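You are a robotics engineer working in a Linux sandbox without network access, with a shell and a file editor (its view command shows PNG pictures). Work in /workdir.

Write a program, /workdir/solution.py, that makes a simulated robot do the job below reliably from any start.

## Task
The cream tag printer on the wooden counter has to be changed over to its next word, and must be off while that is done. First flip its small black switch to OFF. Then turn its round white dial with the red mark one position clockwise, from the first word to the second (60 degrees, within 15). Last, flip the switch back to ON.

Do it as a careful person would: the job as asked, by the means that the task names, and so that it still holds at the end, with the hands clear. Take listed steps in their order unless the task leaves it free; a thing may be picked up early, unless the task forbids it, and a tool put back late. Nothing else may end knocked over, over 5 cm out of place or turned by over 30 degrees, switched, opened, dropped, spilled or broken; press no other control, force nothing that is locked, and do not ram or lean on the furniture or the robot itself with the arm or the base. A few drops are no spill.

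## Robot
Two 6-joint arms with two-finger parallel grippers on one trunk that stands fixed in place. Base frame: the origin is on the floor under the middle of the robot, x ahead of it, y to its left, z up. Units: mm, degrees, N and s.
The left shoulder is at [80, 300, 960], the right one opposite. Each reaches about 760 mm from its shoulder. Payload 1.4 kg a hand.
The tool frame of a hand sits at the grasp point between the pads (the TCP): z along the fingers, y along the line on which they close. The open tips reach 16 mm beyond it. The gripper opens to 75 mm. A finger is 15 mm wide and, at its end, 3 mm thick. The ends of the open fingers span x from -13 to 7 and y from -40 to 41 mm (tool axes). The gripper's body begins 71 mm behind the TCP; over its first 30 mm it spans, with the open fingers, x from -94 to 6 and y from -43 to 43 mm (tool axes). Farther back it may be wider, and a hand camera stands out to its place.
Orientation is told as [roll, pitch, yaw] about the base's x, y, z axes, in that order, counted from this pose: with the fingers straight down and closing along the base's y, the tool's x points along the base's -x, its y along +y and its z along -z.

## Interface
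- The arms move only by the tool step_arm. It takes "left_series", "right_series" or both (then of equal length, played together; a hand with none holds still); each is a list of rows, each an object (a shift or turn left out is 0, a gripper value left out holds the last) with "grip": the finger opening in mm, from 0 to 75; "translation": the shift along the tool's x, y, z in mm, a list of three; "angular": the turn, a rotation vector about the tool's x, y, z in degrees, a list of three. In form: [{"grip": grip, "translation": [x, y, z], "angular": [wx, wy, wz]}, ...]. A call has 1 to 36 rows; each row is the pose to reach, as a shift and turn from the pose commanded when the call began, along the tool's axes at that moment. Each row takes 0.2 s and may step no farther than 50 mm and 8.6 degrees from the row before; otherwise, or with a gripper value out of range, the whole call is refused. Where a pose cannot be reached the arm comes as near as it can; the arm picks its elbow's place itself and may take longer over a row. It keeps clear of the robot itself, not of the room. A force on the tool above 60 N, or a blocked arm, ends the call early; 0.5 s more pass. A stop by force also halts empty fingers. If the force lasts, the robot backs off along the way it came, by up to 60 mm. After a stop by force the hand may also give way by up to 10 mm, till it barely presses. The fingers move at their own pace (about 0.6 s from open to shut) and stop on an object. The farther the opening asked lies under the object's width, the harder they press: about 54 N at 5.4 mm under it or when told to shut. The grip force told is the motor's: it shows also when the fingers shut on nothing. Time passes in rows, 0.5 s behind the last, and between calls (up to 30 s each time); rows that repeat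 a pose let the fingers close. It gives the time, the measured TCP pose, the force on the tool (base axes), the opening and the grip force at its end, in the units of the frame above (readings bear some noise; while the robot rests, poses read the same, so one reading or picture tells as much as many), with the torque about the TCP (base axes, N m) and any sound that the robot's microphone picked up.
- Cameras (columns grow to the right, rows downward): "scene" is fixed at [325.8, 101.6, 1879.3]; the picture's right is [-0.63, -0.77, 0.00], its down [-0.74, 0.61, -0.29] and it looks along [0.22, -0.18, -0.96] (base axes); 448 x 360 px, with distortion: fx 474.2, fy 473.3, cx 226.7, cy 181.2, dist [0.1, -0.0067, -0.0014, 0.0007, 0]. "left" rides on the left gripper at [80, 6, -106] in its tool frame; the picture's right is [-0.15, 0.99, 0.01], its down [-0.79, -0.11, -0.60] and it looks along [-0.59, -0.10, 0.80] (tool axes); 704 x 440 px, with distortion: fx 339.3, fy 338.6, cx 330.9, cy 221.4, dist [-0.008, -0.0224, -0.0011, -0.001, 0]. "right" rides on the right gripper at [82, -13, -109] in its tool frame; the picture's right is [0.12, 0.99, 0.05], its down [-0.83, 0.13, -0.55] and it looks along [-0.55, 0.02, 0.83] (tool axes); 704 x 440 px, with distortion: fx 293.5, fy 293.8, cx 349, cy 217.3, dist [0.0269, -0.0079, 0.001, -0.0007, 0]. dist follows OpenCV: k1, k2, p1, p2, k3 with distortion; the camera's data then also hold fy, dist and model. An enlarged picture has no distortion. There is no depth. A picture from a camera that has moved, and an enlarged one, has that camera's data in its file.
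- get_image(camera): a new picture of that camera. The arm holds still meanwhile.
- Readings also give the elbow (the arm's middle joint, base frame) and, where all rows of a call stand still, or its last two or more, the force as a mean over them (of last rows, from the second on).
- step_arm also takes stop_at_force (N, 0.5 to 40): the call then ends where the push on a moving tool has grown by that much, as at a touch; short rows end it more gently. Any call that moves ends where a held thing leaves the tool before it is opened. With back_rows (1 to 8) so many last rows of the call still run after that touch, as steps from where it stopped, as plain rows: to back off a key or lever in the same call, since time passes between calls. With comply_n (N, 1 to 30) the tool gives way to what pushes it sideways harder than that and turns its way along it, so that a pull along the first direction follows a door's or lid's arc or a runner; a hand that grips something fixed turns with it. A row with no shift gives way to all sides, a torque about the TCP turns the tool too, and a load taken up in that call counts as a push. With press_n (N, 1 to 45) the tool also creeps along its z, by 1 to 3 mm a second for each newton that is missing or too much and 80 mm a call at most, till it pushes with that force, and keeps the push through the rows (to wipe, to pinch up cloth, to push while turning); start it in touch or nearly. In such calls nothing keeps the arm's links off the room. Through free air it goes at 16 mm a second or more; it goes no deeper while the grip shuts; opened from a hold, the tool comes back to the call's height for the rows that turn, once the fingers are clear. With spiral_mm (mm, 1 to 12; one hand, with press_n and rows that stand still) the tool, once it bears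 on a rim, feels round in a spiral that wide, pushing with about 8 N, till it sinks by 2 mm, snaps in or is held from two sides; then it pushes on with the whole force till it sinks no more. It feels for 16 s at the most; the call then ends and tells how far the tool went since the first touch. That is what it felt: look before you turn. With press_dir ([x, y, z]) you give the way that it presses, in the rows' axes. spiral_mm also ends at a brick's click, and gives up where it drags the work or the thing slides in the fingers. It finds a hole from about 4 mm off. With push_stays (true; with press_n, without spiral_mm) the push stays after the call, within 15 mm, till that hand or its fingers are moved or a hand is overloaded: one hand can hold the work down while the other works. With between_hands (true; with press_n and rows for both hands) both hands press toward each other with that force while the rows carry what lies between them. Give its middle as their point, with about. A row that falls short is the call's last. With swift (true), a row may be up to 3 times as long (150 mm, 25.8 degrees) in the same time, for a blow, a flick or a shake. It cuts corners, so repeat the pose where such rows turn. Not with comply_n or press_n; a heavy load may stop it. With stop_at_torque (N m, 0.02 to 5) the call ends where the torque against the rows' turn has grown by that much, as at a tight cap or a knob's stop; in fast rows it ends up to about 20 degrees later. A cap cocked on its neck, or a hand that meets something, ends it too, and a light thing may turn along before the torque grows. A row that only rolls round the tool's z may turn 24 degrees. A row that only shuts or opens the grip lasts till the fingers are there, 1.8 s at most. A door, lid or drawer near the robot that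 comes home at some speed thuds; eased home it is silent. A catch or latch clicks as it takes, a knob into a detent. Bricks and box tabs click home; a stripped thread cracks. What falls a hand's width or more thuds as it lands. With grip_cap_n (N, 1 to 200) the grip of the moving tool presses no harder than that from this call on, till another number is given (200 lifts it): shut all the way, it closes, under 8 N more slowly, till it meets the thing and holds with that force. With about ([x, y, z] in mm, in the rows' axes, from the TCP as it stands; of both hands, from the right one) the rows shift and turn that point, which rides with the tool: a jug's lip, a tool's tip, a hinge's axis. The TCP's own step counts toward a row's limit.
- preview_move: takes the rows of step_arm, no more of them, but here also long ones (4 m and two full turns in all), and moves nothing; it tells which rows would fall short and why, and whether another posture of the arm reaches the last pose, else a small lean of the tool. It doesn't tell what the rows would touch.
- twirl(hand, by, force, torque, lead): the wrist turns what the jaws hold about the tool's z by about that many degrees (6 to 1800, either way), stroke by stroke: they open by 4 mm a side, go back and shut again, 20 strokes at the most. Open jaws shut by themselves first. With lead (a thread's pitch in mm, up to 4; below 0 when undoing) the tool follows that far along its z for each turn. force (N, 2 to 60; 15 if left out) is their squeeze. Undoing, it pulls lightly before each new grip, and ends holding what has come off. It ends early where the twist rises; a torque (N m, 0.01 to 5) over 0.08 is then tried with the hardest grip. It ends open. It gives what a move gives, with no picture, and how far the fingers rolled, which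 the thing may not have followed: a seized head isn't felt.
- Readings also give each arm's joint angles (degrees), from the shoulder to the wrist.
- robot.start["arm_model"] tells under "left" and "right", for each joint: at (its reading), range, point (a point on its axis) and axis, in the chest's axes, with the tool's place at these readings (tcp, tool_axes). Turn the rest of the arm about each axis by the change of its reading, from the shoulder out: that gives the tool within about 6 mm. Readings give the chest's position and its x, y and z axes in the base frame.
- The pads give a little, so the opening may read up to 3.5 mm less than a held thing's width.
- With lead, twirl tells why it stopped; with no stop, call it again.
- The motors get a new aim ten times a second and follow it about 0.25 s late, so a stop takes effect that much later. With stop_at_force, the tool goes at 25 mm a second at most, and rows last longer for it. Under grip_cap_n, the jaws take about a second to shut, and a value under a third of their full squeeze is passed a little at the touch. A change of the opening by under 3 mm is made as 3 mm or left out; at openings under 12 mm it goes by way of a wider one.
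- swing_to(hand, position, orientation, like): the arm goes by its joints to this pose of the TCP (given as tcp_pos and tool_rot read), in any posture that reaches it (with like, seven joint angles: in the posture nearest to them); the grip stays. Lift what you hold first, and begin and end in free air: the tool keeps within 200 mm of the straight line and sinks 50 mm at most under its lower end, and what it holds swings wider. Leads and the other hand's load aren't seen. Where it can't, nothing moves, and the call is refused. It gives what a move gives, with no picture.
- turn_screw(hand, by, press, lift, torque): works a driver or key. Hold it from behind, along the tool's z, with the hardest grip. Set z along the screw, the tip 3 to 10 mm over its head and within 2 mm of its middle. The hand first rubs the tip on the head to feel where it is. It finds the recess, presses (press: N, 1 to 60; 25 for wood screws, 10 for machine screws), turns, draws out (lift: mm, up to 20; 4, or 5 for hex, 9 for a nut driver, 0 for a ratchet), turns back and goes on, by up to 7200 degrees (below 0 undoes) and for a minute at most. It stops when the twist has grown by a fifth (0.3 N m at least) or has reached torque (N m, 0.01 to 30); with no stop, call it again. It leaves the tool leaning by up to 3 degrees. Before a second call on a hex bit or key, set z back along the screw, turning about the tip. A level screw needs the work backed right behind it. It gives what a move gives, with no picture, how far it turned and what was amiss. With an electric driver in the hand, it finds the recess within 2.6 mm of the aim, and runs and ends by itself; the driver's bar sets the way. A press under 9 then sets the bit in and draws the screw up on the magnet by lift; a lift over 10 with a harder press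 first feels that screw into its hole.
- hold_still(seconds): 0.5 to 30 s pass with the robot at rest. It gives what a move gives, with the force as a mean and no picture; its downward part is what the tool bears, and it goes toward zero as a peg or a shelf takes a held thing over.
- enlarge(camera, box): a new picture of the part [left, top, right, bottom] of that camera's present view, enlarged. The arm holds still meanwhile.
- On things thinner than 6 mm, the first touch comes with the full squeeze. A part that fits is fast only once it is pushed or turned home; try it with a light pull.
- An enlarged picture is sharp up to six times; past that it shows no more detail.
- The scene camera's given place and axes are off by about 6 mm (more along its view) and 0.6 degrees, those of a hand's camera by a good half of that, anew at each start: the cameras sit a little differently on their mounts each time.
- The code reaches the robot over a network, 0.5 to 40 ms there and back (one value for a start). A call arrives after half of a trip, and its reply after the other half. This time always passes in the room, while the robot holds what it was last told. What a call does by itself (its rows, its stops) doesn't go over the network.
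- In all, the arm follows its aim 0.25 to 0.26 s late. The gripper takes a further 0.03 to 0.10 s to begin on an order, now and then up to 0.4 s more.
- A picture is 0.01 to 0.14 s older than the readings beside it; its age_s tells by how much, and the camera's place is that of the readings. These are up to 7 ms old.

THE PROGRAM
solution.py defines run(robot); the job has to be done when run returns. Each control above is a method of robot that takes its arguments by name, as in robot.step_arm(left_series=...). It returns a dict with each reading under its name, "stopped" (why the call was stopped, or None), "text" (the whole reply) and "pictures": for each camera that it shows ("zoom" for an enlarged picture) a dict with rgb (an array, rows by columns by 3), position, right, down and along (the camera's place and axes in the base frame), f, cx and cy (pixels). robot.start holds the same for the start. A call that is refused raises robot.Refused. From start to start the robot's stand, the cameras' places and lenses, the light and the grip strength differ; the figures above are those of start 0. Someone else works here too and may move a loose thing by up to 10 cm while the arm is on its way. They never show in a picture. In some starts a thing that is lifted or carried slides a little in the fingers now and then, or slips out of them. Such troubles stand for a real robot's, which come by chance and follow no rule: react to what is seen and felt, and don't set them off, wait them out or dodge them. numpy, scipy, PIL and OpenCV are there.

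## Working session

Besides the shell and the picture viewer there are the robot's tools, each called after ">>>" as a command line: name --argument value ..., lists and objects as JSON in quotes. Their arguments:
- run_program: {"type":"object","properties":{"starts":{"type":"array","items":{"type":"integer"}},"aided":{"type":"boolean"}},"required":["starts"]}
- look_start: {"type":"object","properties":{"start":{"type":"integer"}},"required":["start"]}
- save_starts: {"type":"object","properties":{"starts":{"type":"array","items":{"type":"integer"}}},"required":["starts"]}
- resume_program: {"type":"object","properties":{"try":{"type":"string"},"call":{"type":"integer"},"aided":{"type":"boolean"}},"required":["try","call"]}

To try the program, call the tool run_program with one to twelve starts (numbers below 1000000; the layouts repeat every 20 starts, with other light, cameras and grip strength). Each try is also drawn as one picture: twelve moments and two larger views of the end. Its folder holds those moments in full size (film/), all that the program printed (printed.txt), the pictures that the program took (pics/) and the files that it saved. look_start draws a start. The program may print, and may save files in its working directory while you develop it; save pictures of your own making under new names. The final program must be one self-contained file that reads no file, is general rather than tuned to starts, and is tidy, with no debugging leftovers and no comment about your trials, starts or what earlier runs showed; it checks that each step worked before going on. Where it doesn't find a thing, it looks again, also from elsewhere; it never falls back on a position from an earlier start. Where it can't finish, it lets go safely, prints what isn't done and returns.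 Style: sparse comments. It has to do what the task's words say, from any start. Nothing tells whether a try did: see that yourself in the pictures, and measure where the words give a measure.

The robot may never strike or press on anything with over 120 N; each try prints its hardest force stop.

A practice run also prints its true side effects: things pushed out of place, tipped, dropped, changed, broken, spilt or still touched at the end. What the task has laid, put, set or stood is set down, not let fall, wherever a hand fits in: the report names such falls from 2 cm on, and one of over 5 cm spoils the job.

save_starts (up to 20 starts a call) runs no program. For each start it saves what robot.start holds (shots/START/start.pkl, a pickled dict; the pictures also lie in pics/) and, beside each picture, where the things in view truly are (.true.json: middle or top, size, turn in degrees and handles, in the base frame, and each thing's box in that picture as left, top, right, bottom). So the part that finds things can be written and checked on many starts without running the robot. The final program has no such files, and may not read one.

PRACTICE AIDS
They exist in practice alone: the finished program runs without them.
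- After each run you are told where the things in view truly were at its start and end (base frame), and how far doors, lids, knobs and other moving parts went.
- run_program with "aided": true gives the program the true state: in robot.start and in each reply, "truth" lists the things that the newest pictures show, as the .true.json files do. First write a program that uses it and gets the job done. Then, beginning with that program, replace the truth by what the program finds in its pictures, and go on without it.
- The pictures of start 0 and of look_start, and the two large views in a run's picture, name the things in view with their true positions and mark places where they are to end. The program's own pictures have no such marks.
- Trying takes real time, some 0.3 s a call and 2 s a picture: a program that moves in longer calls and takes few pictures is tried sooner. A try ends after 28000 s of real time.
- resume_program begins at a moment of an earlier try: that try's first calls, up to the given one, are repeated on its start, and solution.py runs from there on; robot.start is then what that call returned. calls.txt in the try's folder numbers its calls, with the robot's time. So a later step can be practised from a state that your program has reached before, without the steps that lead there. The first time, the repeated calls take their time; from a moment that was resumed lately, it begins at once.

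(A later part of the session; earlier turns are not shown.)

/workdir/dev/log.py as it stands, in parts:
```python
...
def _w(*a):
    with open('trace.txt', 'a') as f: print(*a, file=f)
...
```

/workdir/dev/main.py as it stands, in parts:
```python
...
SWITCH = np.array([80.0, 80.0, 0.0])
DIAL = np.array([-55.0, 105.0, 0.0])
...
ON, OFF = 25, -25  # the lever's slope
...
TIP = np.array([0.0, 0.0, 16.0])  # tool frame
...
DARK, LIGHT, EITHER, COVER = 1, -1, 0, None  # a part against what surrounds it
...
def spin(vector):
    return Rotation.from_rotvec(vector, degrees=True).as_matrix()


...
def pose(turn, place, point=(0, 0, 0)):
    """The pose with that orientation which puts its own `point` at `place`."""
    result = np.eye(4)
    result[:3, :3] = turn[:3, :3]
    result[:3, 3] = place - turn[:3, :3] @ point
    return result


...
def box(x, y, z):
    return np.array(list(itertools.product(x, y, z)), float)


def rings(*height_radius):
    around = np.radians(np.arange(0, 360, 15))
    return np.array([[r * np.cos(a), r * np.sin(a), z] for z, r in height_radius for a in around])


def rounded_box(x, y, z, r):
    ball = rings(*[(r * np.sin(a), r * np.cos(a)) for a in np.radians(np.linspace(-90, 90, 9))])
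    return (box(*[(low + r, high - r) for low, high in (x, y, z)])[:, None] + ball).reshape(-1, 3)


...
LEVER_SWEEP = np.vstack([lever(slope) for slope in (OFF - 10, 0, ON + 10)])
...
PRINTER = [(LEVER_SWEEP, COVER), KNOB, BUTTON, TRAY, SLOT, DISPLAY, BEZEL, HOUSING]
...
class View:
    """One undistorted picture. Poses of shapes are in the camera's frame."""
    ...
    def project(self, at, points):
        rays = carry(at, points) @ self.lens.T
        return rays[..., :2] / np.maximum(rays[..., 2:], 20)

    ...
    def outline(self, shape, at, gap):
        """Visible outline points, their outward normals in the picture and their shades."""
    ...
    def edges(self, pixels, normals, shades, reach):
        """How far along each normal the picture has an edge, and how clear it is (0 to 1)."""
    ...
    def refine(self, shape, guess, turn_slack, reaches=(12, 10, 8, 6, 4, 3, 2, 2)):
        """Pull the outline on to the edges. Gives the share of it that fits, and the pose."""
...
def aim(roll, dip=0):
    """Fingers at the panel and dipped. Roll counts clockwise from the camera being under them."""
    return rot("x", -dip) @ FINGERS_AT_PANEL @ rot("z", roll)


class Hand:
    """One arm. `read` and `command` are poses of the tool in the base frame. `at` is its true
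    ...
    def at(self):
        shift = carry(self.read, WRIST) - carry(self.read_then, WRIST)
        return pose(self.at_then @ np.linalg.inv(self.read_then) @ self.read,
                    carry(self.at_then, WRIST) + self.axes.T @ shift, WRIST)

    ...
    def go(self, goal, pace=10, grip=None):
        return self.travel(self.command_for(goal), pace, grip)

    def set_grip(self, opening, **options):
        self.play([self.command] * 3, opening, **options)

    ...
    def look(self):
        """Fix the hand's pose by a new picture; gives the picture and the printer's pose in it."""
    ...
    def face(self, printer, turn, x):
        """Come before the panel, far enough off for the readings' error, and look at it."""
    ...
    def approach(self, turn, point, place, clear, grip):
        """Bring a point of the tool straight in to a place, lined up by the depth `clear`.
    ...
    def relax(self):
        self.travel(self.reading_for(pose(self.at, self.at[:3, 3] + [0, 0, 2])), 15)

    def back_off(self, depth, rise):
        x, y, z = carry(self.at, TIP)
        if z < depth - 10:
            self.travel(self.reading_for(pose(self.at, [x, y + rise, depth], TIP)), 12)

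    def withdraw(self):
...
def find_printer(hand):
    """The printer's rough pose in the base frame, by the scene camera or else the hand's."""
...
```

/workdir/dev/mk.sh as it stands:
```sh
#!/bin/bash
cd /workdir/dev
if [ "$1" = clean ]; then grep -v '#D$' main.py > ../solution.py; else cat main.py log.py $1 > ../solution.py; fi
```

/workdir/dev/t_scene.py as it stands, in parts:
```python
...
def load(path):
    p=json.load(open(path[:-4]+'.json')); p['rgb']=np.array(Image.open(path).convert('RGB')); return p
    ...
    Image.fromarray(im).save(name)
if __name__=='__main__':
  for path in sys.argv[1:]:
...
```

View /tmp/a.png

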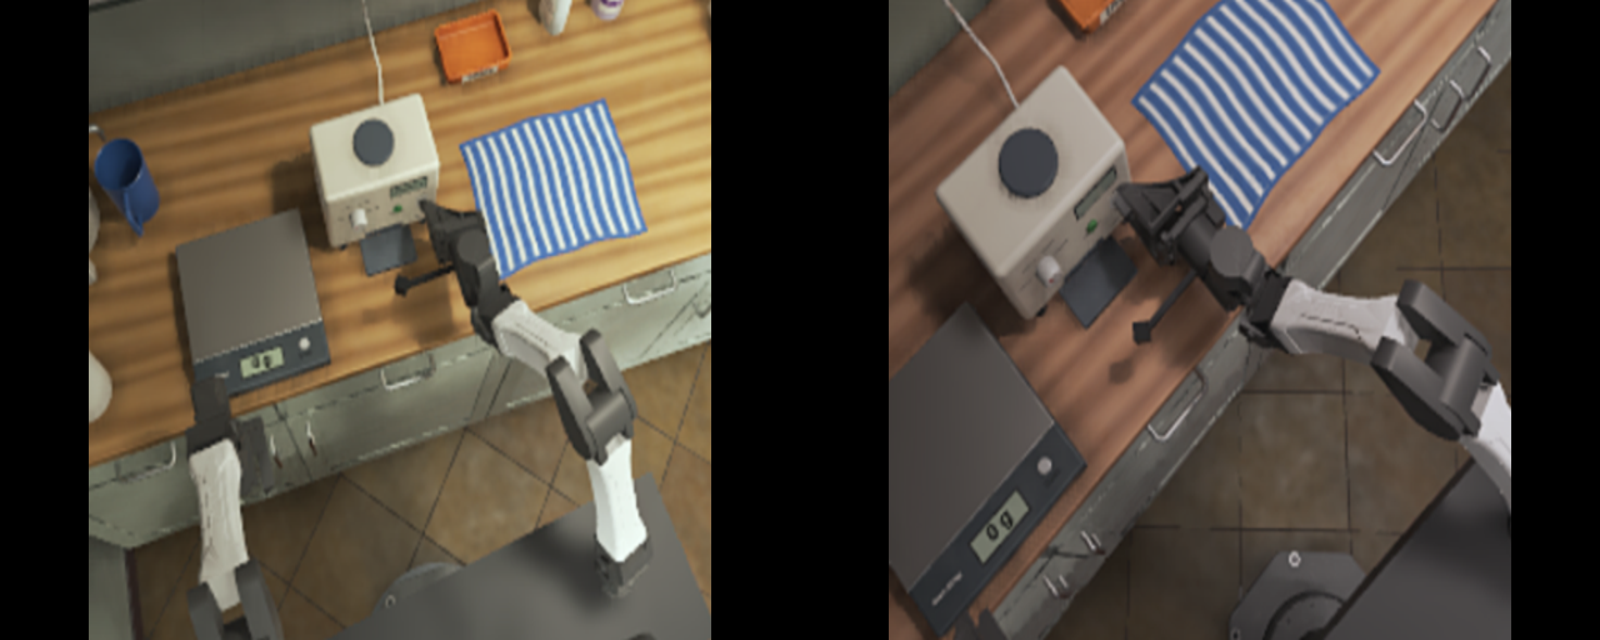

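```bash
cd /workdir && python - <<'EOF'
from PIL import Image
import glob
f=['runs/009_start104/pics/014_right.png','runs/009_start116/pics/','runs/009_start110/pics/']
print(sorted(glob.glob('runs/009_start116/pics/*right.png')),sorted(glob.glob('runs/009_start104/pics/*right.png'))[:7])
a=sorted(glob.glob('runs/009_start116/pics/*right.png'))
im=Image.new('RGB',(1408,880))
for k,p in enumerate([a[4],a[5],a[-3],a[-2]]): im.paste(Image.open(p),(k%2*704,k//2*440))
im.save('/tmp/a.png')
EOF
```

```text
['runs/009_start116/pics/000_right.png', 'runs/009_start116/pics/006_right.png', 'runs/009_start116/pics/009_right.png', 'runs/009_start116/pics/013_right.png', 'runs/009_start116/pics/015_right.png', 'runs/009_start116/pics/020_right.png', 'runs/009_start116/pics/032_right.png', 'runs/009_start116/pics/069_right.png', 'runs/009_start116/pics/072_right.png', 'runs/009_start116/pics/076_right.png', 'runs/009_start116/pics/078_right.png', 'runs/009_start116/pics/083_right.png', 'runs/009_start116/pics/098_right.png'] ['runs/009_start104/pics/000_right.png', 'runs/009_start104/pics/006_right.png', 'runs/009_start104/pics/008_right.png', 'runs/009_start104/pics/013_right.png', 'runs/009_start104/pics/015_right.png', 'runs/009_start104/pics/020_right.png', 'runs/009_start104/pics/046_right.png']
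```

View /tmp/a.png

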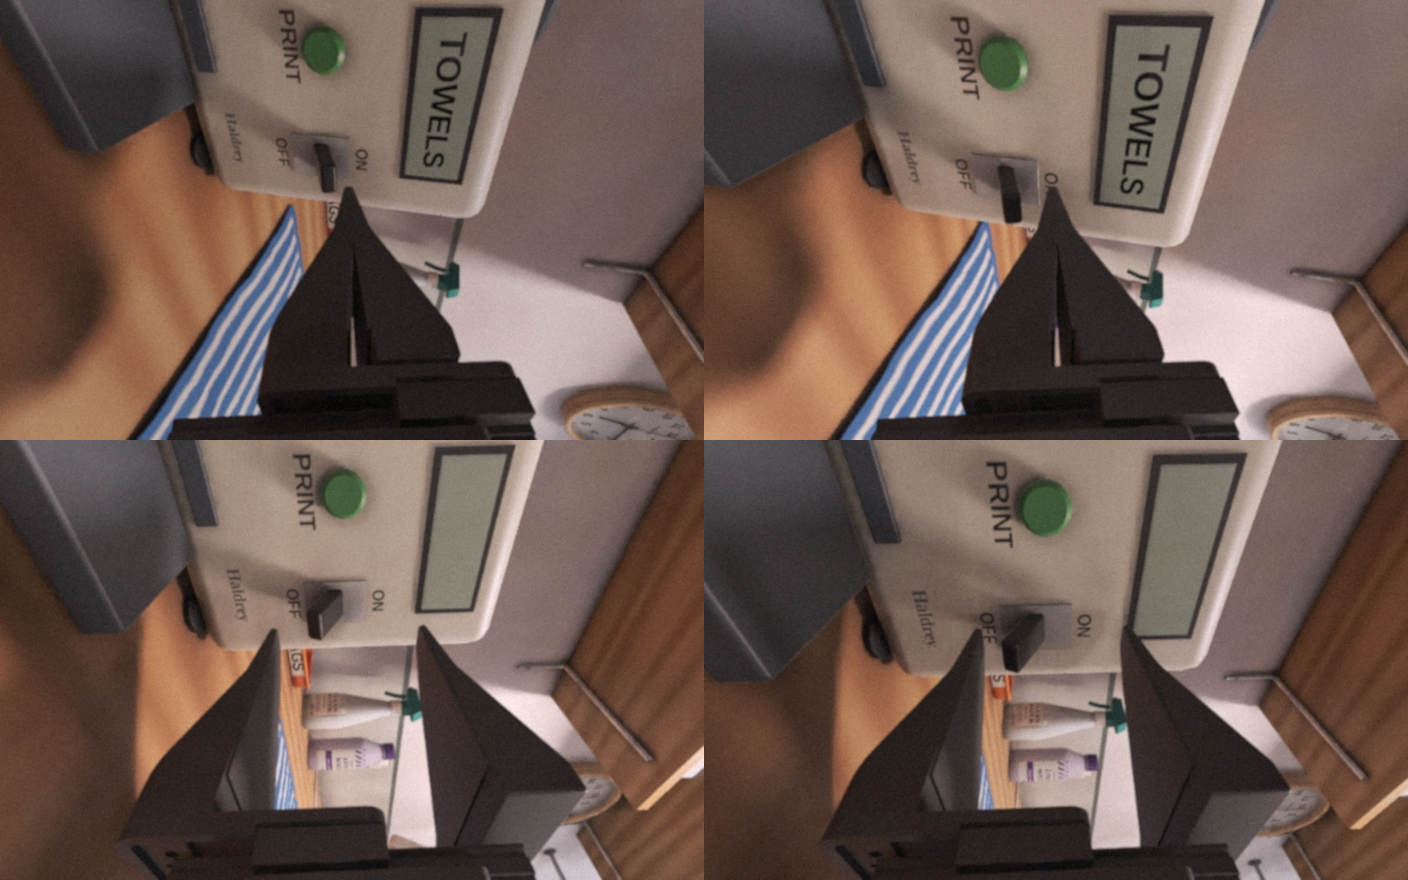

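```bash
cd /workdir/dev && cat > x_pinch.py <<'EOF'
def TRUE(hand, tag):
    r = hand.robot.get_image(camera=hand.side)
    t = r.get('truth') or []
    t = t['things'] if isinstance(t, dict) and 'things' in t else t
    for o in t:
        if o['name'] == 'tag printer switch':
            dip = np.degrees(np.arcsin(-hand.at[1, 2]))
            _w('         TRUE', tag, 'slope', round(o['now'] - 25, 1), 'pivot', o['pivot'], 'hand dip', round(dip, 1))

def flip_switch(hand, state):
    turn = aim(90)
    view, printer = hand.face(find_printer(hand), turn, 30)
    hand.approach(turn, TIP, SWITCH + [0, 0, 8], 36, 50)
    TRUE(hand, 'lined')
    hand.set_grip(0, grip_cap_n=200)
    TRUE(hand, 'shut')
    for dip in ((-4, -8, -8) if state == OFF else (7, 14, 20)):
        hand.go(pose(aim(90, dip), SWITCH, TIP + [0, 0, 9]), 5)
        TRUE(hand, f'dip {dip}')
    hand.set_grip(50)
    TRUE(hand, 'open')
    hand.relax()
    hand.back_off(70, 10)
    TRUE(hand, 'back')
    view, printer = hand.look()

def run(robot):
    right = Hand(robot, "right")
    for state in (OFF, ON):
        flip_switch(right, state)
        right.withdraw()
EOF
./mk.sh x_pinch.py
```

```text
(no output)
```

>>> run_program --starts '[104,118,0]' --aided true

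```text
start 104: the program ran to its end; ended at 54 s after 66 calls; force stops 0; side effects: none; picture: runs/010_start104/film.png
truly, at the start (base frame, mm): tag printer switch middle [688.0, -171.0, 958.0], turned to 50.0 degrees (shut 0.0, open 50.0); tag printer word dial middle [699.0, -36.0, 978.0], turned to 0.0 degrees (shut 0.0, open 180.0); laundry scale zero button middle [573.0, 126.0, 912.0], slid to -0.0 (shut 0.0, open 3.0); laundry scale middle [677.0, 202.0, 893.0], turned -95.0 degrees; creased tea towel middle [663.0, -461.0, 874.0], its own corners [[544.0, -273.0, 874.0], [513.0, -611.0, 874.0], [773.0, -644.0, 874.0], [804.0, -305.0, 874.0]], 100% lying open; tag printer print button middle [700.0, -120.0, 958.0], slid to -0.0 (shut 0.0, open 3.0); measuring jug middle [688.0, 542.0, 948.0], turned 175.0 degrees; tablet drawer middle [697.0, -84.0, 746.0], slid to 0.0 (shut 0.0, open 368.0); soap drawer middle [746.0, 469.0, 746.0], slid to 0.0 (shut 0.0, open 368.0); tag printer middle [744.0, -96.0, 964.0], turned -95.0 degrees; rag drawer middle [647.0, -637.0, 746.0], slid to -0.0 (shut 0.0, open 368.0)
truly, at the end (base frame, mm): tag printer switch middle [695.0, -175.0, 958.0], turned to 49.7 degrees (shut 0.0, open 50.0); tag printer word dial middle [701.0, -40.0, 978.0], turned to 0.0 degrees (shut 0.0, open 180.0); laundry scale zero button middle [573.0, 126.0, 912.0], slid to -0.0 (shut 0.0, open 3.0); creased tea towel middle [663.0, -461.0, 874.0], its own corners [[544.0, -273.0, 874.0], [513.0, -611.0, 874.0], [773.0, -644.0, 874.0], [804.0, -305.0, 874.0]], 100% lying open; laundry scale middle [677.0, 202.0, 893.0], turned -95.0 degrees; tag printer print button middle [705.0, -123.0, 958.0], slid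 to -0.0 (shut 0.0, open 3.0); measuring jug middle [688.0, 542.0, 948.0], turned 175.0 degrees; tag printer middle [748.0, -97.0, 964.0], turned -93.0 degrees; soap drawer middle [746.0, 469.0, 746.0], slid to 0.0 (shut 0.0, open 368.0); tablet drawer middle [697.0, -84.0, 746.0], slid to 0.0 (shut 0.0, open 368.0)
truly, parts that move: tag printer switch turns from 0 (shut) to 50 (open) degrees: 50 at the start, 0 to 50 on the way, 49.7 at the end; tag printer word dial turns from 0 (shut) to 180 (open) degrees: 0 at the start, 0 to 0 on the way, 0 at the end; laundry scale zero button slides from 0 (shut) to 3 (open) mm: -0 at the start, -0 to -0 on the way, -0 at the end; tag printer print button slides from 0 (shut) to 3 (open) mm: -0 at the start, -0 to -0 on the way, -0 at the end; tablet drawer slides from 0 (shut) to 368 (open) mm: 0 at the start, 0 to 0 on the way, 0 at the end; soap drawer slides from 0 (shut) to 368 (open) mm: 0 at the start, 0 to 0 on the way, 0 at the end; rag drawer slides from 0 (shut) to 368 (open) mm: -0 at the start, -0 to -0 on the way, -0 at the end

start 118: the program ran to its end; ended at 62 s after 72 calls; force stops 0; side effects: none; picture: runs/010_start118/film.png
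truly, at the start (base frame, mm): tag printer switch middle [715.0, -6.0, 972.0], turned to 50.0 degrees (shut 0.0, open 50.0); tag printer word dial middle [707.0, 129.0, 992.0], turned to 0.0 degrees (shut 0.0, open 180.0); laundry scale zero button middle [559.0, 271.0, 925.0], slid to -0.0 (shut 0.0, open 3.0); laundry scale middle [651.0, 361.0, 907.0], turned -87.0 degrees; creased tea towel middle [731.0, -297.0, 888.0], its own corners [[587.0, -127.0, 888.0], [604.0, -467.0, 888.0], [866.0, -461.0, 888.0], [849.0, -122.0, 888.0]], 100% lying open; tablet drawer middle [711.0, 82.0, 760.0], slid to 0.0 (shut 0.0, open 368.0); rag drawer middle [740.0, -472.0, 760.0], slid to -0.0 (shut 0.0, open 368.0); tag printer print button middle [719.0, 47.0, 972.0], slid to -0.0 (shut 0.0, open 3.0)
truly, at the end (base frame, mm): tag printer switch middle [720.0, -7.0, 972.0], turned to 49.7 degrees (shut 0.0, open 50.0); tag printer word dial middle [709.0, 128.0, 992.0], turned to 0.0 degrees (shut 0.0, open 180.0); laundry scale zero button middle [559.0, 271.0, 925.0], slid to -0.0 (shut 0.0, open 3.0); laundry scale middle [651.0, 361.0, 907.0], turned -87.0 degrees; creased tea towel middle [731.0, -297.0, 888.0], its own corners [[587.0, -127.0, 888.0], [604.0, -467.0, 888.0], [866.0, -461.0, 888.0], [849.0, -122.0, 888.0]], 100% lying open; tablet drawer middle [711.0, 82.0, 760.0], slid to 0.0 (shut 0.0, open 368.0); tag printer print button middle [724.0, 46.0, 972.0], slid to -0.0 (shut 0.0, open 3.0); rag drawer middle [740.0, -472.0, 760.0], slid to -0.0 (shut 0.0, open 368.0)
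truly, parts that move: tag printer switch turns from 0 (shut) to 50 (open) degrees: 50 at the start, 0 to 50 on the way, 49.7 at the end; tag printer word dial turns from 0 (shut) to 180 (open) degrees: 0 at the start, 0 to 0 on the way, 0 at the end; laundry scale zero button slides from 0 (shut) to 3 (open) mm: -0 at the start, -0 to -0 on the way, -0 at the end; tablet drawer slides from 0 (shut) to 368 (open) mm: 0 at the start, 0 to 0 on the way, 0 at the end; rag drawer slides from 0 (shut) to 368 (open) mm: -0 at the start, -0 to -0 on the way, -0 at the end; tag printer print button slides from 0 (shut) to 3 (open) mm: -0 at the start, -0 to -0 on the way, -0 at the end

start 0: the program ran to its end; ended at 54 s after 66 calls; force stops 0; side effects: none; picture: runs/010_start0/film.png
truly, at the start (base frame, mm): tag printer switch middle [722.0, -69.0, 966.0], turned to 50.0 degrees (shut 0.0, open 50.0); tag printer word dial middle [710.0, 65.0, 986.0], turned to 0.0 degrees (shut 0.0, open 180.0); laundry scale zero button middle [559.0, 204.0, 920.0], slid to -0.0 (shut 0.0, open 3.0); laundry scale middle [648.0, 296.0, 901.0], turned -85.0 degrees; creased tea towel middle [746.0, -360.0, 882.0], its own corners [[597.0, -194.0, 882.0], [624.0, -533.0, 882.0], [886.0, -521.0, 882.0], [859.0, -182.0, 882.0]], 100% lying open; soap drawer middle [671.0, 571.0, 754.0], slid to 0.0 (shut 0.0, open 368.0); tag printer print button middle [725.0, -17.0, 966.0], slid to -0.0 (shut 0.0, open 3.0); tablet drawer middle [716.0, 18.0, 754.0], slid to 0.0 (shut 0.0, open 368.0)
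truly, at the end (base frame, mm): tag printer switch middle [725.0, -70.0, 966.0], turned to 50.0 degrees (shut 0.0, open 50.0); tag printer word dial middle [712.0, 65.0, 986.0], turned to 0.0 degrees (shut 0.0, open 180.0); laundry scale zero button middle [559.0, 204.0, 920.0], slid to -0.0 (shut 0.0, open 3.0); laundry scale middle [648.0, 296.0, 901.0], turned -85.0 degrees; creased tea towel middle [746.0, -360.0, 882.0], its own corners [[597.0, -194.0, 882.0], [624.0, -533.0, 882.0], [886.0, -521.0, 882.0], [859.0, -182.0, 882.0]], 100% lying open; soap drawer middle [671.0, 571.0, 754.0], slid to 0.0 (shut 0.0, open 368.0); tag printer print button middle [728.0, -17.0, 966.0], slid to -0.0 (shut 0.0, open 3.0); tablet drawer middle [716.0, 18.0, 754.0], slid to 0.0 (shut 0.0, open 368.0)
truly, parts that move: tag printer switch turns from 0 (shut) to 50 (open) degrees: 50 at the start, 0 to 50 on the way, 50 at the end; tag printer word dial turns from 0 (shut) to 180 (open) degrees: 0 at the start, 0 to 0 on the way, 0 at the end; laundry scale zero button slides from 0 (shut) to 3 (open) mm: -0 at the start, -0 to -0 on the way, -0 at the end; soap drawer slides from 0 (shut) to 368 (open) mm: 0 at the start, 0 to 0 on the way, 0 at the end; tag printer print button slides from 0 (shut) to 3 (open) mm: -0 at the start, -0 to -0 on the way, -0 at the end; tablet drawer slides from 0 (shut) to 368 (open) mm: 0 at the start, 0 to 0 on the way, 0 at the end
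```

```bash
cd /workdir && for s in 104 118 0; do echo == $s; awk '/TRUE lined/{p=1} p{print} /TRUE back/{p=0}' runs/010_start$s/trace.txt | cut -c1-150; done
```

```text
== 104
         TRUE lined slope 25.0 pivot [699.0, -172.0, 953.0] hand dip -0.2
 19.6 r cmd [-0. -0.  0.] at [80.5 80.4  7. ] lag [-0.2 -7.7 -1.1] 1.2 F [-2.7, -0.9, 2.6] Mx -0.04 w 7.8 j6 91.4 
         TRUE shut slope -0.9 pivot [704.0, -174.0, 953.0] hand dip -0.4
 20.3 r cmd [ 0.2 -2.1  2.6] at [80.7 79.8  7.3] lag [-0.8 -8.2  0.7] 0.9 F [0.9, -0.4, 4.4] Mx 0.17 w 7.8 j6 90.5 
         TRUE dip -4 slope -3.9 pivot [704.0, -174.0, 953.0] hand dip -3.6
 21.1 r cmd [ 0.1 -2.4  2.3] at [80.2 79.1  7.6] lag [-0.9 -8.6  2.1] 0.7 F [2.7, 1.1, 3.0] Mx 0.15 w 7.8 j6 89.4 
         TRUE dip -8 slope -8.0 pivot [704.0, -174.0, 953.0] hand dip -7.7
 21.9 r cmd [-0.1 -0.3  1.4] at [79.5 78.8  7.7] lag [-0.4 -8.7  3.3] 0.7 F [3.2, 0.9, 1.5] Mx 0.14 w 7.8 j6 89.3 
         TRUE dip -8 slope -8.2 pivot [704.0, -174.0, 953.0] hand dip -7.9
 23.4 r cmd [-0.  0.  0.] at [79.2 72.3  9. ] lag [-0.1 -2.4  2.1] 0.4 F [-0.4, 0.5, 1.5] Mx 0.0 w 50.4 j6 89.2  heard: click ('heard', 'click')
         TRUE open slope -25.0 pivot [704.0, -174.0, 953.0] hand dip -7.4
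 24.2 r cmd [-0.   2.4 -0.2] at [78.8 71.9  9.6] lag [0.5 0.4 1.5] 0.2 F [2.2, 0.5, -0.4] Mx 0.01 w 50.4 j6 89.2 
 25.8 r cmd [-0.7 14.4 58. ] at [79.5 75.2 67.7] lag [-0.6  6.3  2.5] 1.2 F [5.8, 1.0, -4.8] Mx -0.03 w 50.4 j6 89.1 
         TRUE back slope -25.0 pivot [704.0, -174.0, 953.0] hand dip -6.0
         TRUE lined slope -25.0 pivot [704.0, -174.0, 953.0] hand dip -0.3
 43.4 r cmd [-0.  0.  0.] at [79.6 80.5  7.7] lag [ 1.2 -6.9 -1.8] 1.3 F [-5.3, -1.2, 1.8] Mx -0.01 w 7.8 j6 91.5 
         TRUE shut slope -0.6 pivot [706.0, -175.0, 953.0] hand dip -0.7
 44.3 r cmd [-0.7  2.6 -0.8] at [80.1 82.2  7.1] lag [ 1.  -7.7 -0.3] 2.5 F [1.2, 1.8, -2.0] Mx 0.01 w 7.8 j6 93.1 
         TRUE dip 7 slope 5.7 pivot [706.0, -175.0, 953.0] hand dip 5.7
 45.3 r cmd [-1.3  2.  -0.7] at [80.5 83.3  6.5] lag [ 0.7 -8.8  2. ] 2.4 F [-0.6, -0.7, -0.5] Mx 0.03 w 7.8 j6 95.2 
         TRUE dip 14 slope 14.1 pivot [706.0, -175.0, 953.0] hand dip 14.2
 46.1 r cmd [-1.2  1.1  0.2] at [81.  84.2  6. ] lag [-0.3 -9.8  4.3] 2.9 F [0.4, 2.0, -0.9] Mx -0.08 w 7.8 j6 96.3 
         TRUE dip 20 slope 19.5 pivot [706.0, -175.0, 953.0] hand dip 19.6
 47.6 r cmd [ 0.  0. -0.] at [79.9 78.9  8.1] lag [ 0.9 -4.8  2.5] 1.6 F [2.4, 0.5, -0.5] Mx 0.03 w 49.8 j6 96.2  heard: click ('heard', 'click')
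         TRUE open slope 25.0 pivot [706.0, -175.0, 953.0] hand dip 20.8
 48.4 r cmd [-1.   4.7 -0.7] at [79.3 77.2  9.1] lag [0.6 1.7 1.2] 0.3 F [4.5, 2.4, -0.5] Mx -0.02 w 49.8 j6 96.3 
 50.2 r cmd [-0.8 13.1 58.9] at [80.3 79.2 69.5] lag [-0.8  7.8  0.8] 1.1 F [7.7, 0.2, -1.9] Mx -0.03 w 49.8 j6 96.5 
         TRUE back slope 24.7 pivot [706.0, -175.0, 953.0] hand dip 22.1
== 118
         TRUE lined slope 25.0 pivot [726.0, -5.0, 967.0] hand dip 0.1
 24.6 r cmd [-0. -0. -0.] at [82.5 80.2  7. ] lag [-1.8  1.7 -1.1] 0.6 F [-1.6, -1.6, 0.0] Mx -0.11 w 7.7 j6 90.9 
         TRUE shut slope -1.2 pivot [729.0, -6.0, 967.0] hand dip -0.2
 25.4 r cmd [-2.3 -2.   1.3] at [81.7 79.8  7.1] lag [-3.3  1.   0.5] 1.6 F [-0.2, -0.6, 2.1] Mx -0.02 w 7.7 j6 89.7 
         TRUE dip -4 slope -3.8 pivot [729.0, -6.0, 967.0] hand dip -2.8
 26.2 r cmd [-1.5 -2.5  0.7] at [80.7 79.   7.9] lag [-3.9  0.6  1.5] 2.2 F [5.2, 1.9, 1.6] Mx 0.27 w 7.7 j6 87.7 
         TRUE dip -8 slope -8.5 pivot [729.0, -6.0, 967.0] hand dip -7.5
 27.0 r cmd [-0.6 -0.4  1. ] at [81.5 78.7  7.1] lag [-5.2  0.8  3.4] 2.2 F [2.4, 1.0, 1.4] Mx 0.28 w 7.7 j6 87.3 
         TRUE dip -8 slope -9.3 pivot [729.0, -6.0, 967.0] hand dip -8.4
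 28.4 r cmd [-0. -0.  0.] at [78.8 84.2  9.4] lag [-2.8 -4.4  1.3] 0.9 F [0.6, -0.1, 1.4] Mx 0.01 w 49.9 j6 87.1  heard: click ('heard', 'click')
         TRUE open slope -25.0 pivot [728.0, -6.0, 967.0] hand dip -9.7
 29.2 r cmd [2.8 4.3 0.9] at [80.  81.2 10.3] lag [-1.2  2.9  1.1] 0.4 F [5.0, 3.3, -1.2] Mx -0.01 w 49.9 j6 87.1 
 30.7 r cmd [ 1.1  6.2 58.8] at [80.4 83.1 68. ] lag [-0.5  7.9  1.8] 0.9 F [6.6, 3.0, -4.6] Mx 0.0 w 49.9 j6 86.8 
         TRUE back slope -25.0 pivot [728.0, -6.0, 967.0] hand dip -8.5
         TRUE lined slope -25.0 pivot [728.0, -6.0, 967.0] hand dip 0.3
 50.4 r cmd [0. 0. 0.] at [81.5 80.5  7.3] lag [ 0.1 -7.  -1.3] 1.2 F [-7.2, -3.0, 0.3] Mx -0.02 w 7.7 j6 91.1 
         TRUE shut slope -0.2 pivot [730.0, -6.0, 967.0] hand dip -0.4
 51.4 r cmd [-1.3  2.9  2.3] at [81.6 82.2  7.4] lag [-1.4 -8.   0.3] 1.8 F [-12.7, -5.4, -0.4] Mx -0.06 w 7.7 j6 93.9 
         TRUE dip 7 slope 6.6 pivot [730.0, -6.0, 967.0] hand dip 6.4
 52.4 r cmd [-1.5  2.4  1.8] at [82.1 83.8  7.8] lag [-3.3 -9.7  1.2] 1.8 F [-11.7, -5.3, 1.2] Mx -0.04 w 7.7 j6 96.9 
         TRUE dip 14 slope 14.6 pivot [731.0, -6.0, 967.0] hand dip 14.3
 53.2 r cmd [-1.9  1.   0.9] at [81.5 84.9  7.8] lag [ -4.5 -11.4   1.9] 2.7 F [-2.5, -0.8, -1.0] Mx -0.44 w 7.7 j6 98.8 
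         TRUE dip 20 slope 20.1 pivot [731.0, -6.0, 967.0] hand dip 19.7
 54.6 r cmd [ 0. -0. -0.] at [77.5 81.4 10.1] lag [-1.1 -8.4 -0.4] 0.5 F [-6.3, -3.3, 0.8] Mx -0.06 w 50.6 j6 99.8  heard: click ('heard', 'click')
         TRUE open slope 25.0 pivot [731.0, -6.0, 967.0] hand dip 21.0
 55.4 r cmd [1.  8.3 2.8] at [78.2 78.1 11.2] lag [-0.7  3.2  0.9] 0.4 F [-2.1, -0.8, 0.1] Mx 0.02 w 50.6 j6 99.7 
 56.9 r cmd [ 0.7  5.5 58.1] at [80.5 78.6 68.7] lag [-2.3  9.3  1.3] 0.7 F [6.5, 2.9, -1.0] Mx -0.05 w 50.6 j6 100.7 
         TRUE back slope 24.7 pivot [731.0, -6.0, 967.0] hand dip 21.9
== 0
         TRUE lined slope 25.0 pivot [733.0, -68.0, 961.0] hand dip 0.2
 19.7 r cmd [-0. -0.  0.] at [78.9 81.1  6.5] lag [ 1.8 -8.2 -1. ] 0.9 F [-3.5, -0.2, 1.4] Mx -0.08 w 7.8 j6 92.9 
         TRUE shut slope -0.9 pivot [733.0, -68.0, 961.0] hand dip -0.0
 20.4 r cmd [ 2.1 -2.9  3. ] at [78.6 80.9  7.6] lag [  3.3 -10.    0.5] 0.4 F [5.3, 2.9, 1.6] Mx 0.18 w 7.8 j6 92.1 
         TRUE dip -4 slope -4.0 pivot [733.0, -68.0, 961.0] hand dip -3.2
 21.2 r cmd [ 2.7 -3.6  1.9] at [78.2 79.8  7.8] lag [  5.1 -11.2   1.6] 0.9 F [2.2, 1.4, 5.3] Mx -0.12 w 7.8 j6 90.9 
         TRUE dip -8 slope -8.5 pivot [732.0, -68.0, 961.0] hand dip -7.7
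 22.0 r cmd [ 1.9 -1.   1.2] at [78.4 79.9  8.6] lag [  6.6 -12.2   2. ] 1.5 F [7.0, 3.3, 3.3] Mx -0.11 w 7.8 j6 90.8 
         TRUE dip -8 slope -9.0 pivot [732.0, -69.0, 961.0] hand dip -8.3
 23.4 r cmd [0. 0. 0.] at [80.8 79.9  9.8] lag [  4.2 -12.1   0.6] 0.7 F [0.0, 0.9, 2.8] Mx -0.1 w 49.9 j6 91.7  heard: click ('heard', 'click')
         TRUE open slope -25.0 pivot [732.0, -69.0, 961.0] hand dip -8.6
 24.1 r cmd [-5.  11.9  0.9] at [79.4 78.4 11. ] lag [1.4 1.4 0.8] 0.3 F [5.5, 1.8, -1.9] Mx 0.04 w 49.9 j6 91.7 
 25.7 r cmd [-2.  12.4 57.4] at [80.3 78.3 67.3] lag [-0.7  9.9  2.8] 0.9 F [7.3, 2.1, -5.9] Mx -0.04 w 49.9 j6 91.6 
         TRUE back slope -25.0 pivot [732.0, -69.0, 961.0] hand dip -7.5
         TRUE lined slope -25.0 pivot [732.0, -69.0, 961.0] hand dip 0.1
 43.3 r cmd [-0.  0. -0.] at [79.1 80.2  7.8] lag [ 0.9 -8.6 -2.2] 1.1 F [-7.0, -3.1, 1.6] Mx -0.13 w 7.8 j6 92.9 
         TRUE shut slope -0.4 pivot [736.0, -69.0, 961.0] hand dip -0.3
 44.2 r cmd [-1.   2.8 -0.5] at [80.4 81.8  7.5] lag [ 0.3 -8.9 -1. ] 2.5 F [-8.2, -2.9, -0.1] Mx -0.1 w 7.8 j6 94.4 
         TRUE dip 7 slope 5.4 pivot [736.0, -69.0, 961.0] hand dip 5.6
 45.2 r cmd [-2.4  2.3 -0.9] at [82.  83.5  7. ] lag [ -1.6 -10.2   0.8] 2.3 F [-5.3, -1.2, 0.7] Mx -0.02 w 7.8 j6 96.5 
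         TRUE dip 14 slope 13.9 pivot [736.0, -69.0, 961.0] hand dip 14.2
 46.0 r cmd [-3.2  0.8 -0.1] at [81.8 84.4  7. ] lag [ -3.1 -11.5   2.2] 2.5 F [-2.2, -0.2, -0.4] Mx -0.02 w 7.8 j6 97.9 
         TRUE dip 20 slope 19.6 pivot [736.0, -69.0, 961.0] hand dip 20.0
 47.5 r cmd [-0.  0. -0.] at [80.1 78.2  9.7] lag [-1.3 -5.7 -0.1] 0.8 F [-1.6, 0.2, 0.6] Mx -0.02 w 49.7 j6 97.7  heard: click ('heard', 'click')
         TRUE open slope 25.0 pivot [736.0, -69.0, 961.0] hand dip 21.6
 48.3 r cmd [0.9 5.8 1.9] at [79.7 77.2 10.6] lag [0.4 1.  1.1] 0.1 F [8.6, 2.5, -0.9] Mx -0.06 w 49.7 j6 97.7 
 49.9 r cmd [-1.  12.6 57.6] at [82.2 79.3 69.2] lag [-2.2  7.7  1.1] 1.1 F [8.8, 2.2, -1.4] Mx -0.05 w 49.7 j6 97.9 
         TRUE back slope 25.0 pivot [736.0, -69.0, 961.0] hand dip 22.5
```

```bash
cd /workdir/dev && export OMP_NUM_THREADS=1 && cat > looks.py <<'EOF'
import pickle,numpy as np,cv2,main
from main import *
np.set_printoptions(suppress=True, precision=1, linewidth=200)
def looks(d):
    out=[]
    with open(d+'/looks.pkl','rb') as f:
        while True:
            try: side,rgb,lens,hid,p,pred,tip=pickle.load(f)
            except EOFError: return out
            v=View.__new__(View);v.lens=lens;v.size=rgb.shape[1::-1];v.rgb=rgb.astype(np.float32)
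            v.grey=cv2.GaussianBlur(v.rgb.mean(axis=2),(0,0),0.8)
            v.hidden=np.unpackbits(hid)[:v.grey.size].reshape(v.grey.shape)
            out.append((side,v,p,pred,tip))
def draw(v,at,shape=None):
    pts,nrm,shd=v.outline(shape or main.PRINTER,at,3);px=v.project(at,pts);off,cl=v.edges(px,nrm,shd,2)
    im=np.clip(255*(v.rgb/255)**0.7,0,255).astype('u1').copy()
    for p,o,k in zip(px,off,cl):
        cv2.circle(im,tuple(p.round().astype(int)),1,(0,255,0) if abs(o)<1 and k>.3 else ((255,0,0) if k>.3 else (0,0,255)),-1)
    return im
EOF
python - <<'EOF'
from looks import *
from PIL import Image
L=[l for l in looks('../runs/009_start114') if l[0]=='left']
side,v,p,pred,tip=L[4]
sh,at=v.refine(PRINTER,pred,5);print(sh,tip)
sh2,at2=v.refine(PRINTER,pred,5,(4,3,2,2));print(sh2)
ims=[draw(v,pred),draw(v,at),draw(v,p),draw(L[3][1],L[3][2])]
Image.fromarray(np.vstack([np.hstack(ims[:2]),np.hstack(ims[2:])])).save('/tmp/a.png')
EOF
```

```text
0.5958466453674122 [-52.9 106.8   5.5]
0.5901116427432217
```

View /tmp/a.png

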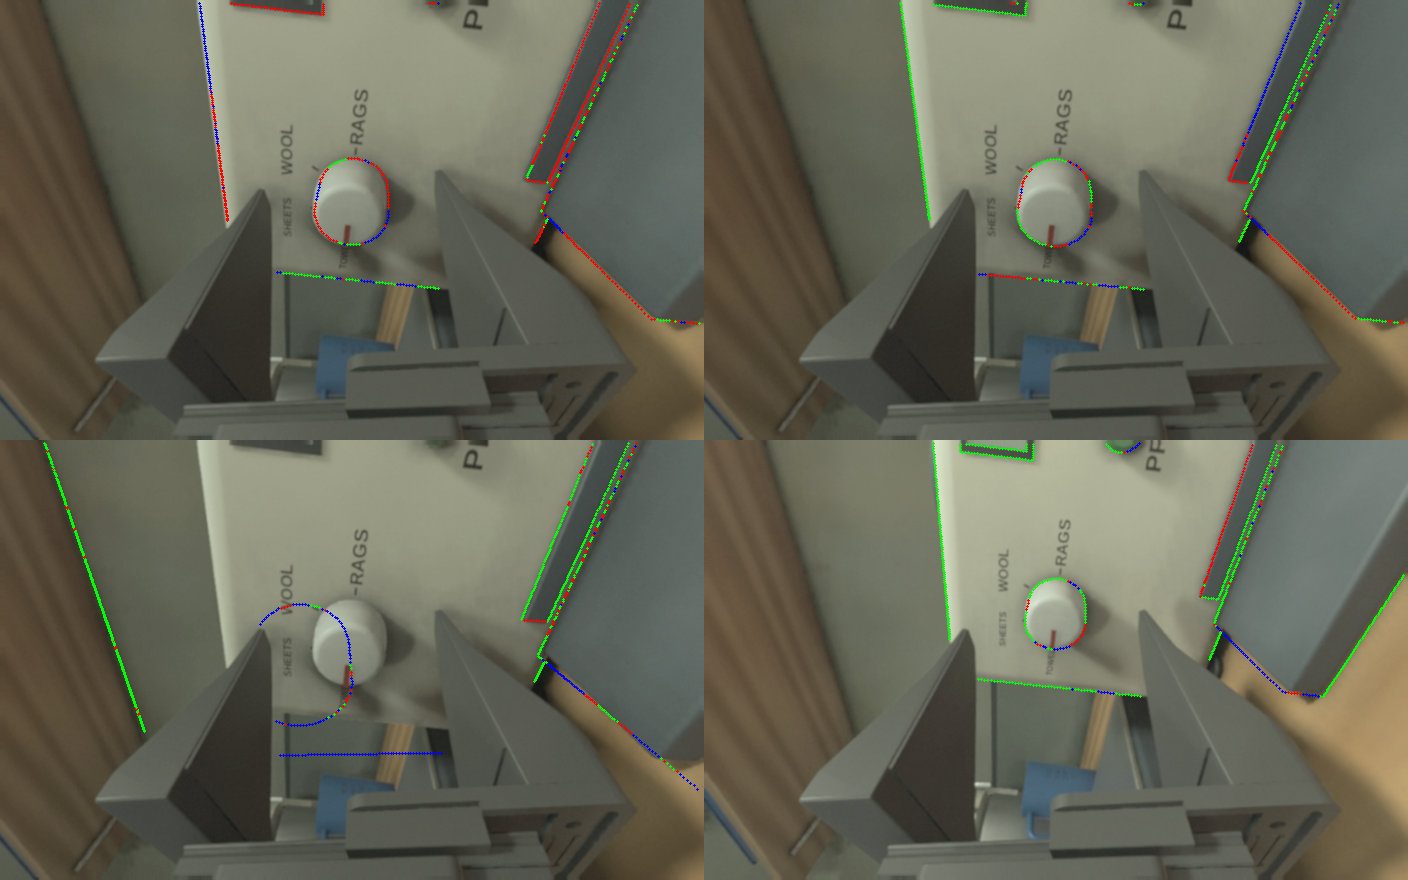

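```bash
cd /workdir/dev && export OMP_NUM_THREADS=1 && cat > t_bundle.py <<'EOF'
from looks import *
import glob
names='tx ty0 ty1 tz sx sy0 sy1 sz dx0 dx1 dy0 dy1 dz bx0 bx1 by0 by1 bz hx hy0 hy1 k0 k1 k2 kh br bh'.split()
p0=np.array([54.7,.5,16.3,64.7, 40.2,19.5,29,1, 15,85,125.1,151.2,1.5, 12,88,122.2,154.1,1, 115,5.5,170, 16,15,13,24, 9.2,6])
def model(p):
    d=dict(zip(names,p));g=lambda *k:[d[x] for x in k]
    return [(LEVER_SWEEP,COVER),(rings((0,d['k0']),(d['kh']-2.5,d['k1']),(d['kh'],d['k2']))+DIAL,EITHER),
     (rings((0,d['br']),(d['bh']-1,d['br']),(d['bh'],d['br']-.9))+[28,85,0],DARK),
     (box((-d['tx'],d['tx']),g('ty0','ty1'),(0,d['tz'])),DARK),(box((-d['sx'],d['sx']),g('sy0','sy1'),(0,d['sz'])),DARK),
     (box(g('dx0','dx1'),g('dy0','dy1'),[d['dz']]),LIGHT),(box(g('bx0','bx1'),g('by0','by1'),(0,d['bz'])),DARK),
     (rounded_box((-d['hx'],d['hx']),g('hy0','hy1'),(-140,0),12),LIGHT)]
def outline(v,shape,at,gap=3):
    covered=v.hidden.copy();found=[];base=0
    for k,(part,shade) in enumerate(shape):
        pixels=v.project(at,part);first=cv2.convexHull(pixels.astype(np.float32),returnPoints=False)[:,0]
        if shade is not COVER:
            second=np.roll(first,-1);sides=pixels[second]-pixels[first];lengths=np.linalg.norm(sides,axis=1)+1e-9;ends=np.cumsum(lengths)
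            along=np.arange(gap/2,ends[-1],gap);side=np.searchsorted(ends,along);rest=((ends[side]-along)/lengths[side])[:,None]
            points=part[first[side]]*rest+part[second[side]]*(1-rest);normals=sides[side,::-1]*[1,-1]/lengths[side,None]
            spots=np.round(v.project(at,points)).astype(int);seen=((spots>=3)&(spots<np.array(v.size)-3)).all(axis=1)
            seen[seen]=covered[spots[seen,1],spots[seen,0]]==0
            found.append((base+first[side][seen],base+second[side][seen],rest[seen],normals[seen],np.full(seen.sum(),shade),np.full(seen.sum(),k)))
        cv2.fillConvexPoly(covered,np.round(pixels[first]).astype(np.int32),1);base+=len(part)
    return [np.concatenate(c) for c in zip(*found)]
def good_looks(per=None):
    out=[]
    for d in sorted(glob.glob('../runs/0*/looks.pkl')):
        if d<'../runs/006':continue
        L=[l for l in looks(d[:-10]) if l[2] is not None and not(l[4][2]<60 and np.linalg.norm((np.linalg.inv(l[2])-np.linalg.inv(l[3]))[:3,3])>12)]
        for s in('left','right'): out+=[(d,)+l for l in L if l[0]==s][:per]
    return out
if __name__=='__main__':
  L=good_looks(6);poses=[l[3] for l in L];print(len(L))
  p=p0.copy()
  for it in range(4):
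    M=model(p);V=np.vstack([a for a,_ in M]);dV=[np.vstack([a for a,_ in model(p+d)])-V for d in np.eye(len(p))*.01]
    H=np.eye(len(p))*1.;g=(p-p0)*1.;sh=[]
    for i,l in enumerate(L):
        v=l[2];s,at=v.refine(M,poses[i],5,(4,3,2));poses[i]=at;sh.append(s)
        a,b,r,n,shade,k=outline(v,M,at);P=V[a]*r+V[b]*(1-r);px=v.project(at,P);off,cl=v.edges(px,n,shade,4)
        f=lambda A,Q:((v.project(A,Q)-px)*n).sum(1)/.01
        Jp=np.array([f(at,P+d[a]*r+d[b]*(1-r)) for d in dV]);Jx=np.array([f(at@pose(spin(d[:3]),d[3:]),P) for d in np.eye(6)*.01])
        w=cl/(1+(off/2.5)**2)**2;A=(Jx*w)@Jx.T;B=(Jp*w)@Jx.T
        H+=(Jp*w)@Jp.T-B@np.linalg.solve(A,B.T);g+=-(Jp*w)@off+B@np.linalg.solve(A,(Jx*w)@off)
    p-=np.linalg.solve(H,g);print(np.percentile(sh,[0,5,25,50,95]).round(2).tolist(),dict(zip(names,p.round(1).tolist())))
EOF
python t_bundle.py
```

```text
186
[0.63, 0.7, 0.8, 0.84, 0.92] {'tx': 54.0, 'ty0': 1.2, 'ty1': 16.6, 'tz': 64.9, 'sx': 40.0, 'sy0': 20.1, 'sy1': 29.3, 'sz': 1.3, 'dx0': 14.9, 'dx1': 84.7, 'dy0': 125.1, 'dy1': 151.2, 'dz': 1.4, 'bx0': 12.0, 'bx1': 87.6, 'by0': 122.2, 'by1': 154.0, 'bz': 0.9, 'hx': 114.8, 'hy0': 5.6, 'hy1': 169.9, 'k0': 16.1, 'k1': 14.9, 'k2': 13.0, 'kh': 22.9, 'br': 9.3, 'bh': 5.2}
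[0.64, 0.71, 0.81, 0.84, 0.92] {'tx': 53.5, 'ty0': 1.7, 'ty1': 16.6, 'tz': 65.2, 'sx': 39.9, 'sy0': 20.3, 'sy1': 29.4, 'sz': 1.6, 'dx0': 14.9, 'dx1': 84.6, 'dy0': 125.1, 'dy1': 151.1, 'dz': 1.4, 'bx0': 11.9, 'bx1': 87.5, 'by0': 122.2, 'by1': 154.0, 'bz': 0.9, 'hx': 114.7, 'hy0': 5.6, 'hy1': 169.9, 'k0': 16.1, 'k1': 14.9, 'k2': 13.5, 'kh': 22.6, 'br': 9.3, 'bh': 5.1}
[0.66, 0.71, 0.81, 0.86, 0.92] {'tx': 53.1, 'ty0': 2.1, 'ty1': 16.5, 'tz': 65.7, 'sx': 39.8, 'sy0': 20.4, 'sy1': 29.6, 'sz': 2.0, 'dx0': 14.9, 'dx1': 84.6, 'dy0': 125.1, 'dy1': 151.1, 'dz': 1.5, 'bx0': 11.9, 'bx1': 87.5, 'by0': 122.2, 'by1': 153.9, 'bz': 0.9, 'hx': 114.7, 'hy0': 5.5, 'hy1': 169.8, 'k0': 16.1, 'k1': 15.0, 'k2': 14.0, 'kh': 22.0, 'br': 9.3, 'bh': 5.2}
[0.67, 0.74, 0.82, 0.86, 0.93] {'tx': 52.9, 'ty0': 2.3, 'ty1': 16.4, 'tz': 66.1, 'sx': 39.7, 'sy0': 20.5, 'sy1': 29.8, 'sz': 2.4, 'dx0': 14.8, 'dx1': 84.6, 'dy0': 125.1, 'dy1': 151.1, 'dz': 1.6, 'bx0': 11.9, 'bx1': 87.5, 'by0': 122.1, 'by1': 153.9, 'bz': 0.9, 'hx': 114.8, 'hy0': 5.4, 'hy1': 169.8, 'k0': 16.1, 'k1': 15.0, 'k2': 14.1, 'kh': 21.7, 'br': 9.3, 'bh': 5.3}
```

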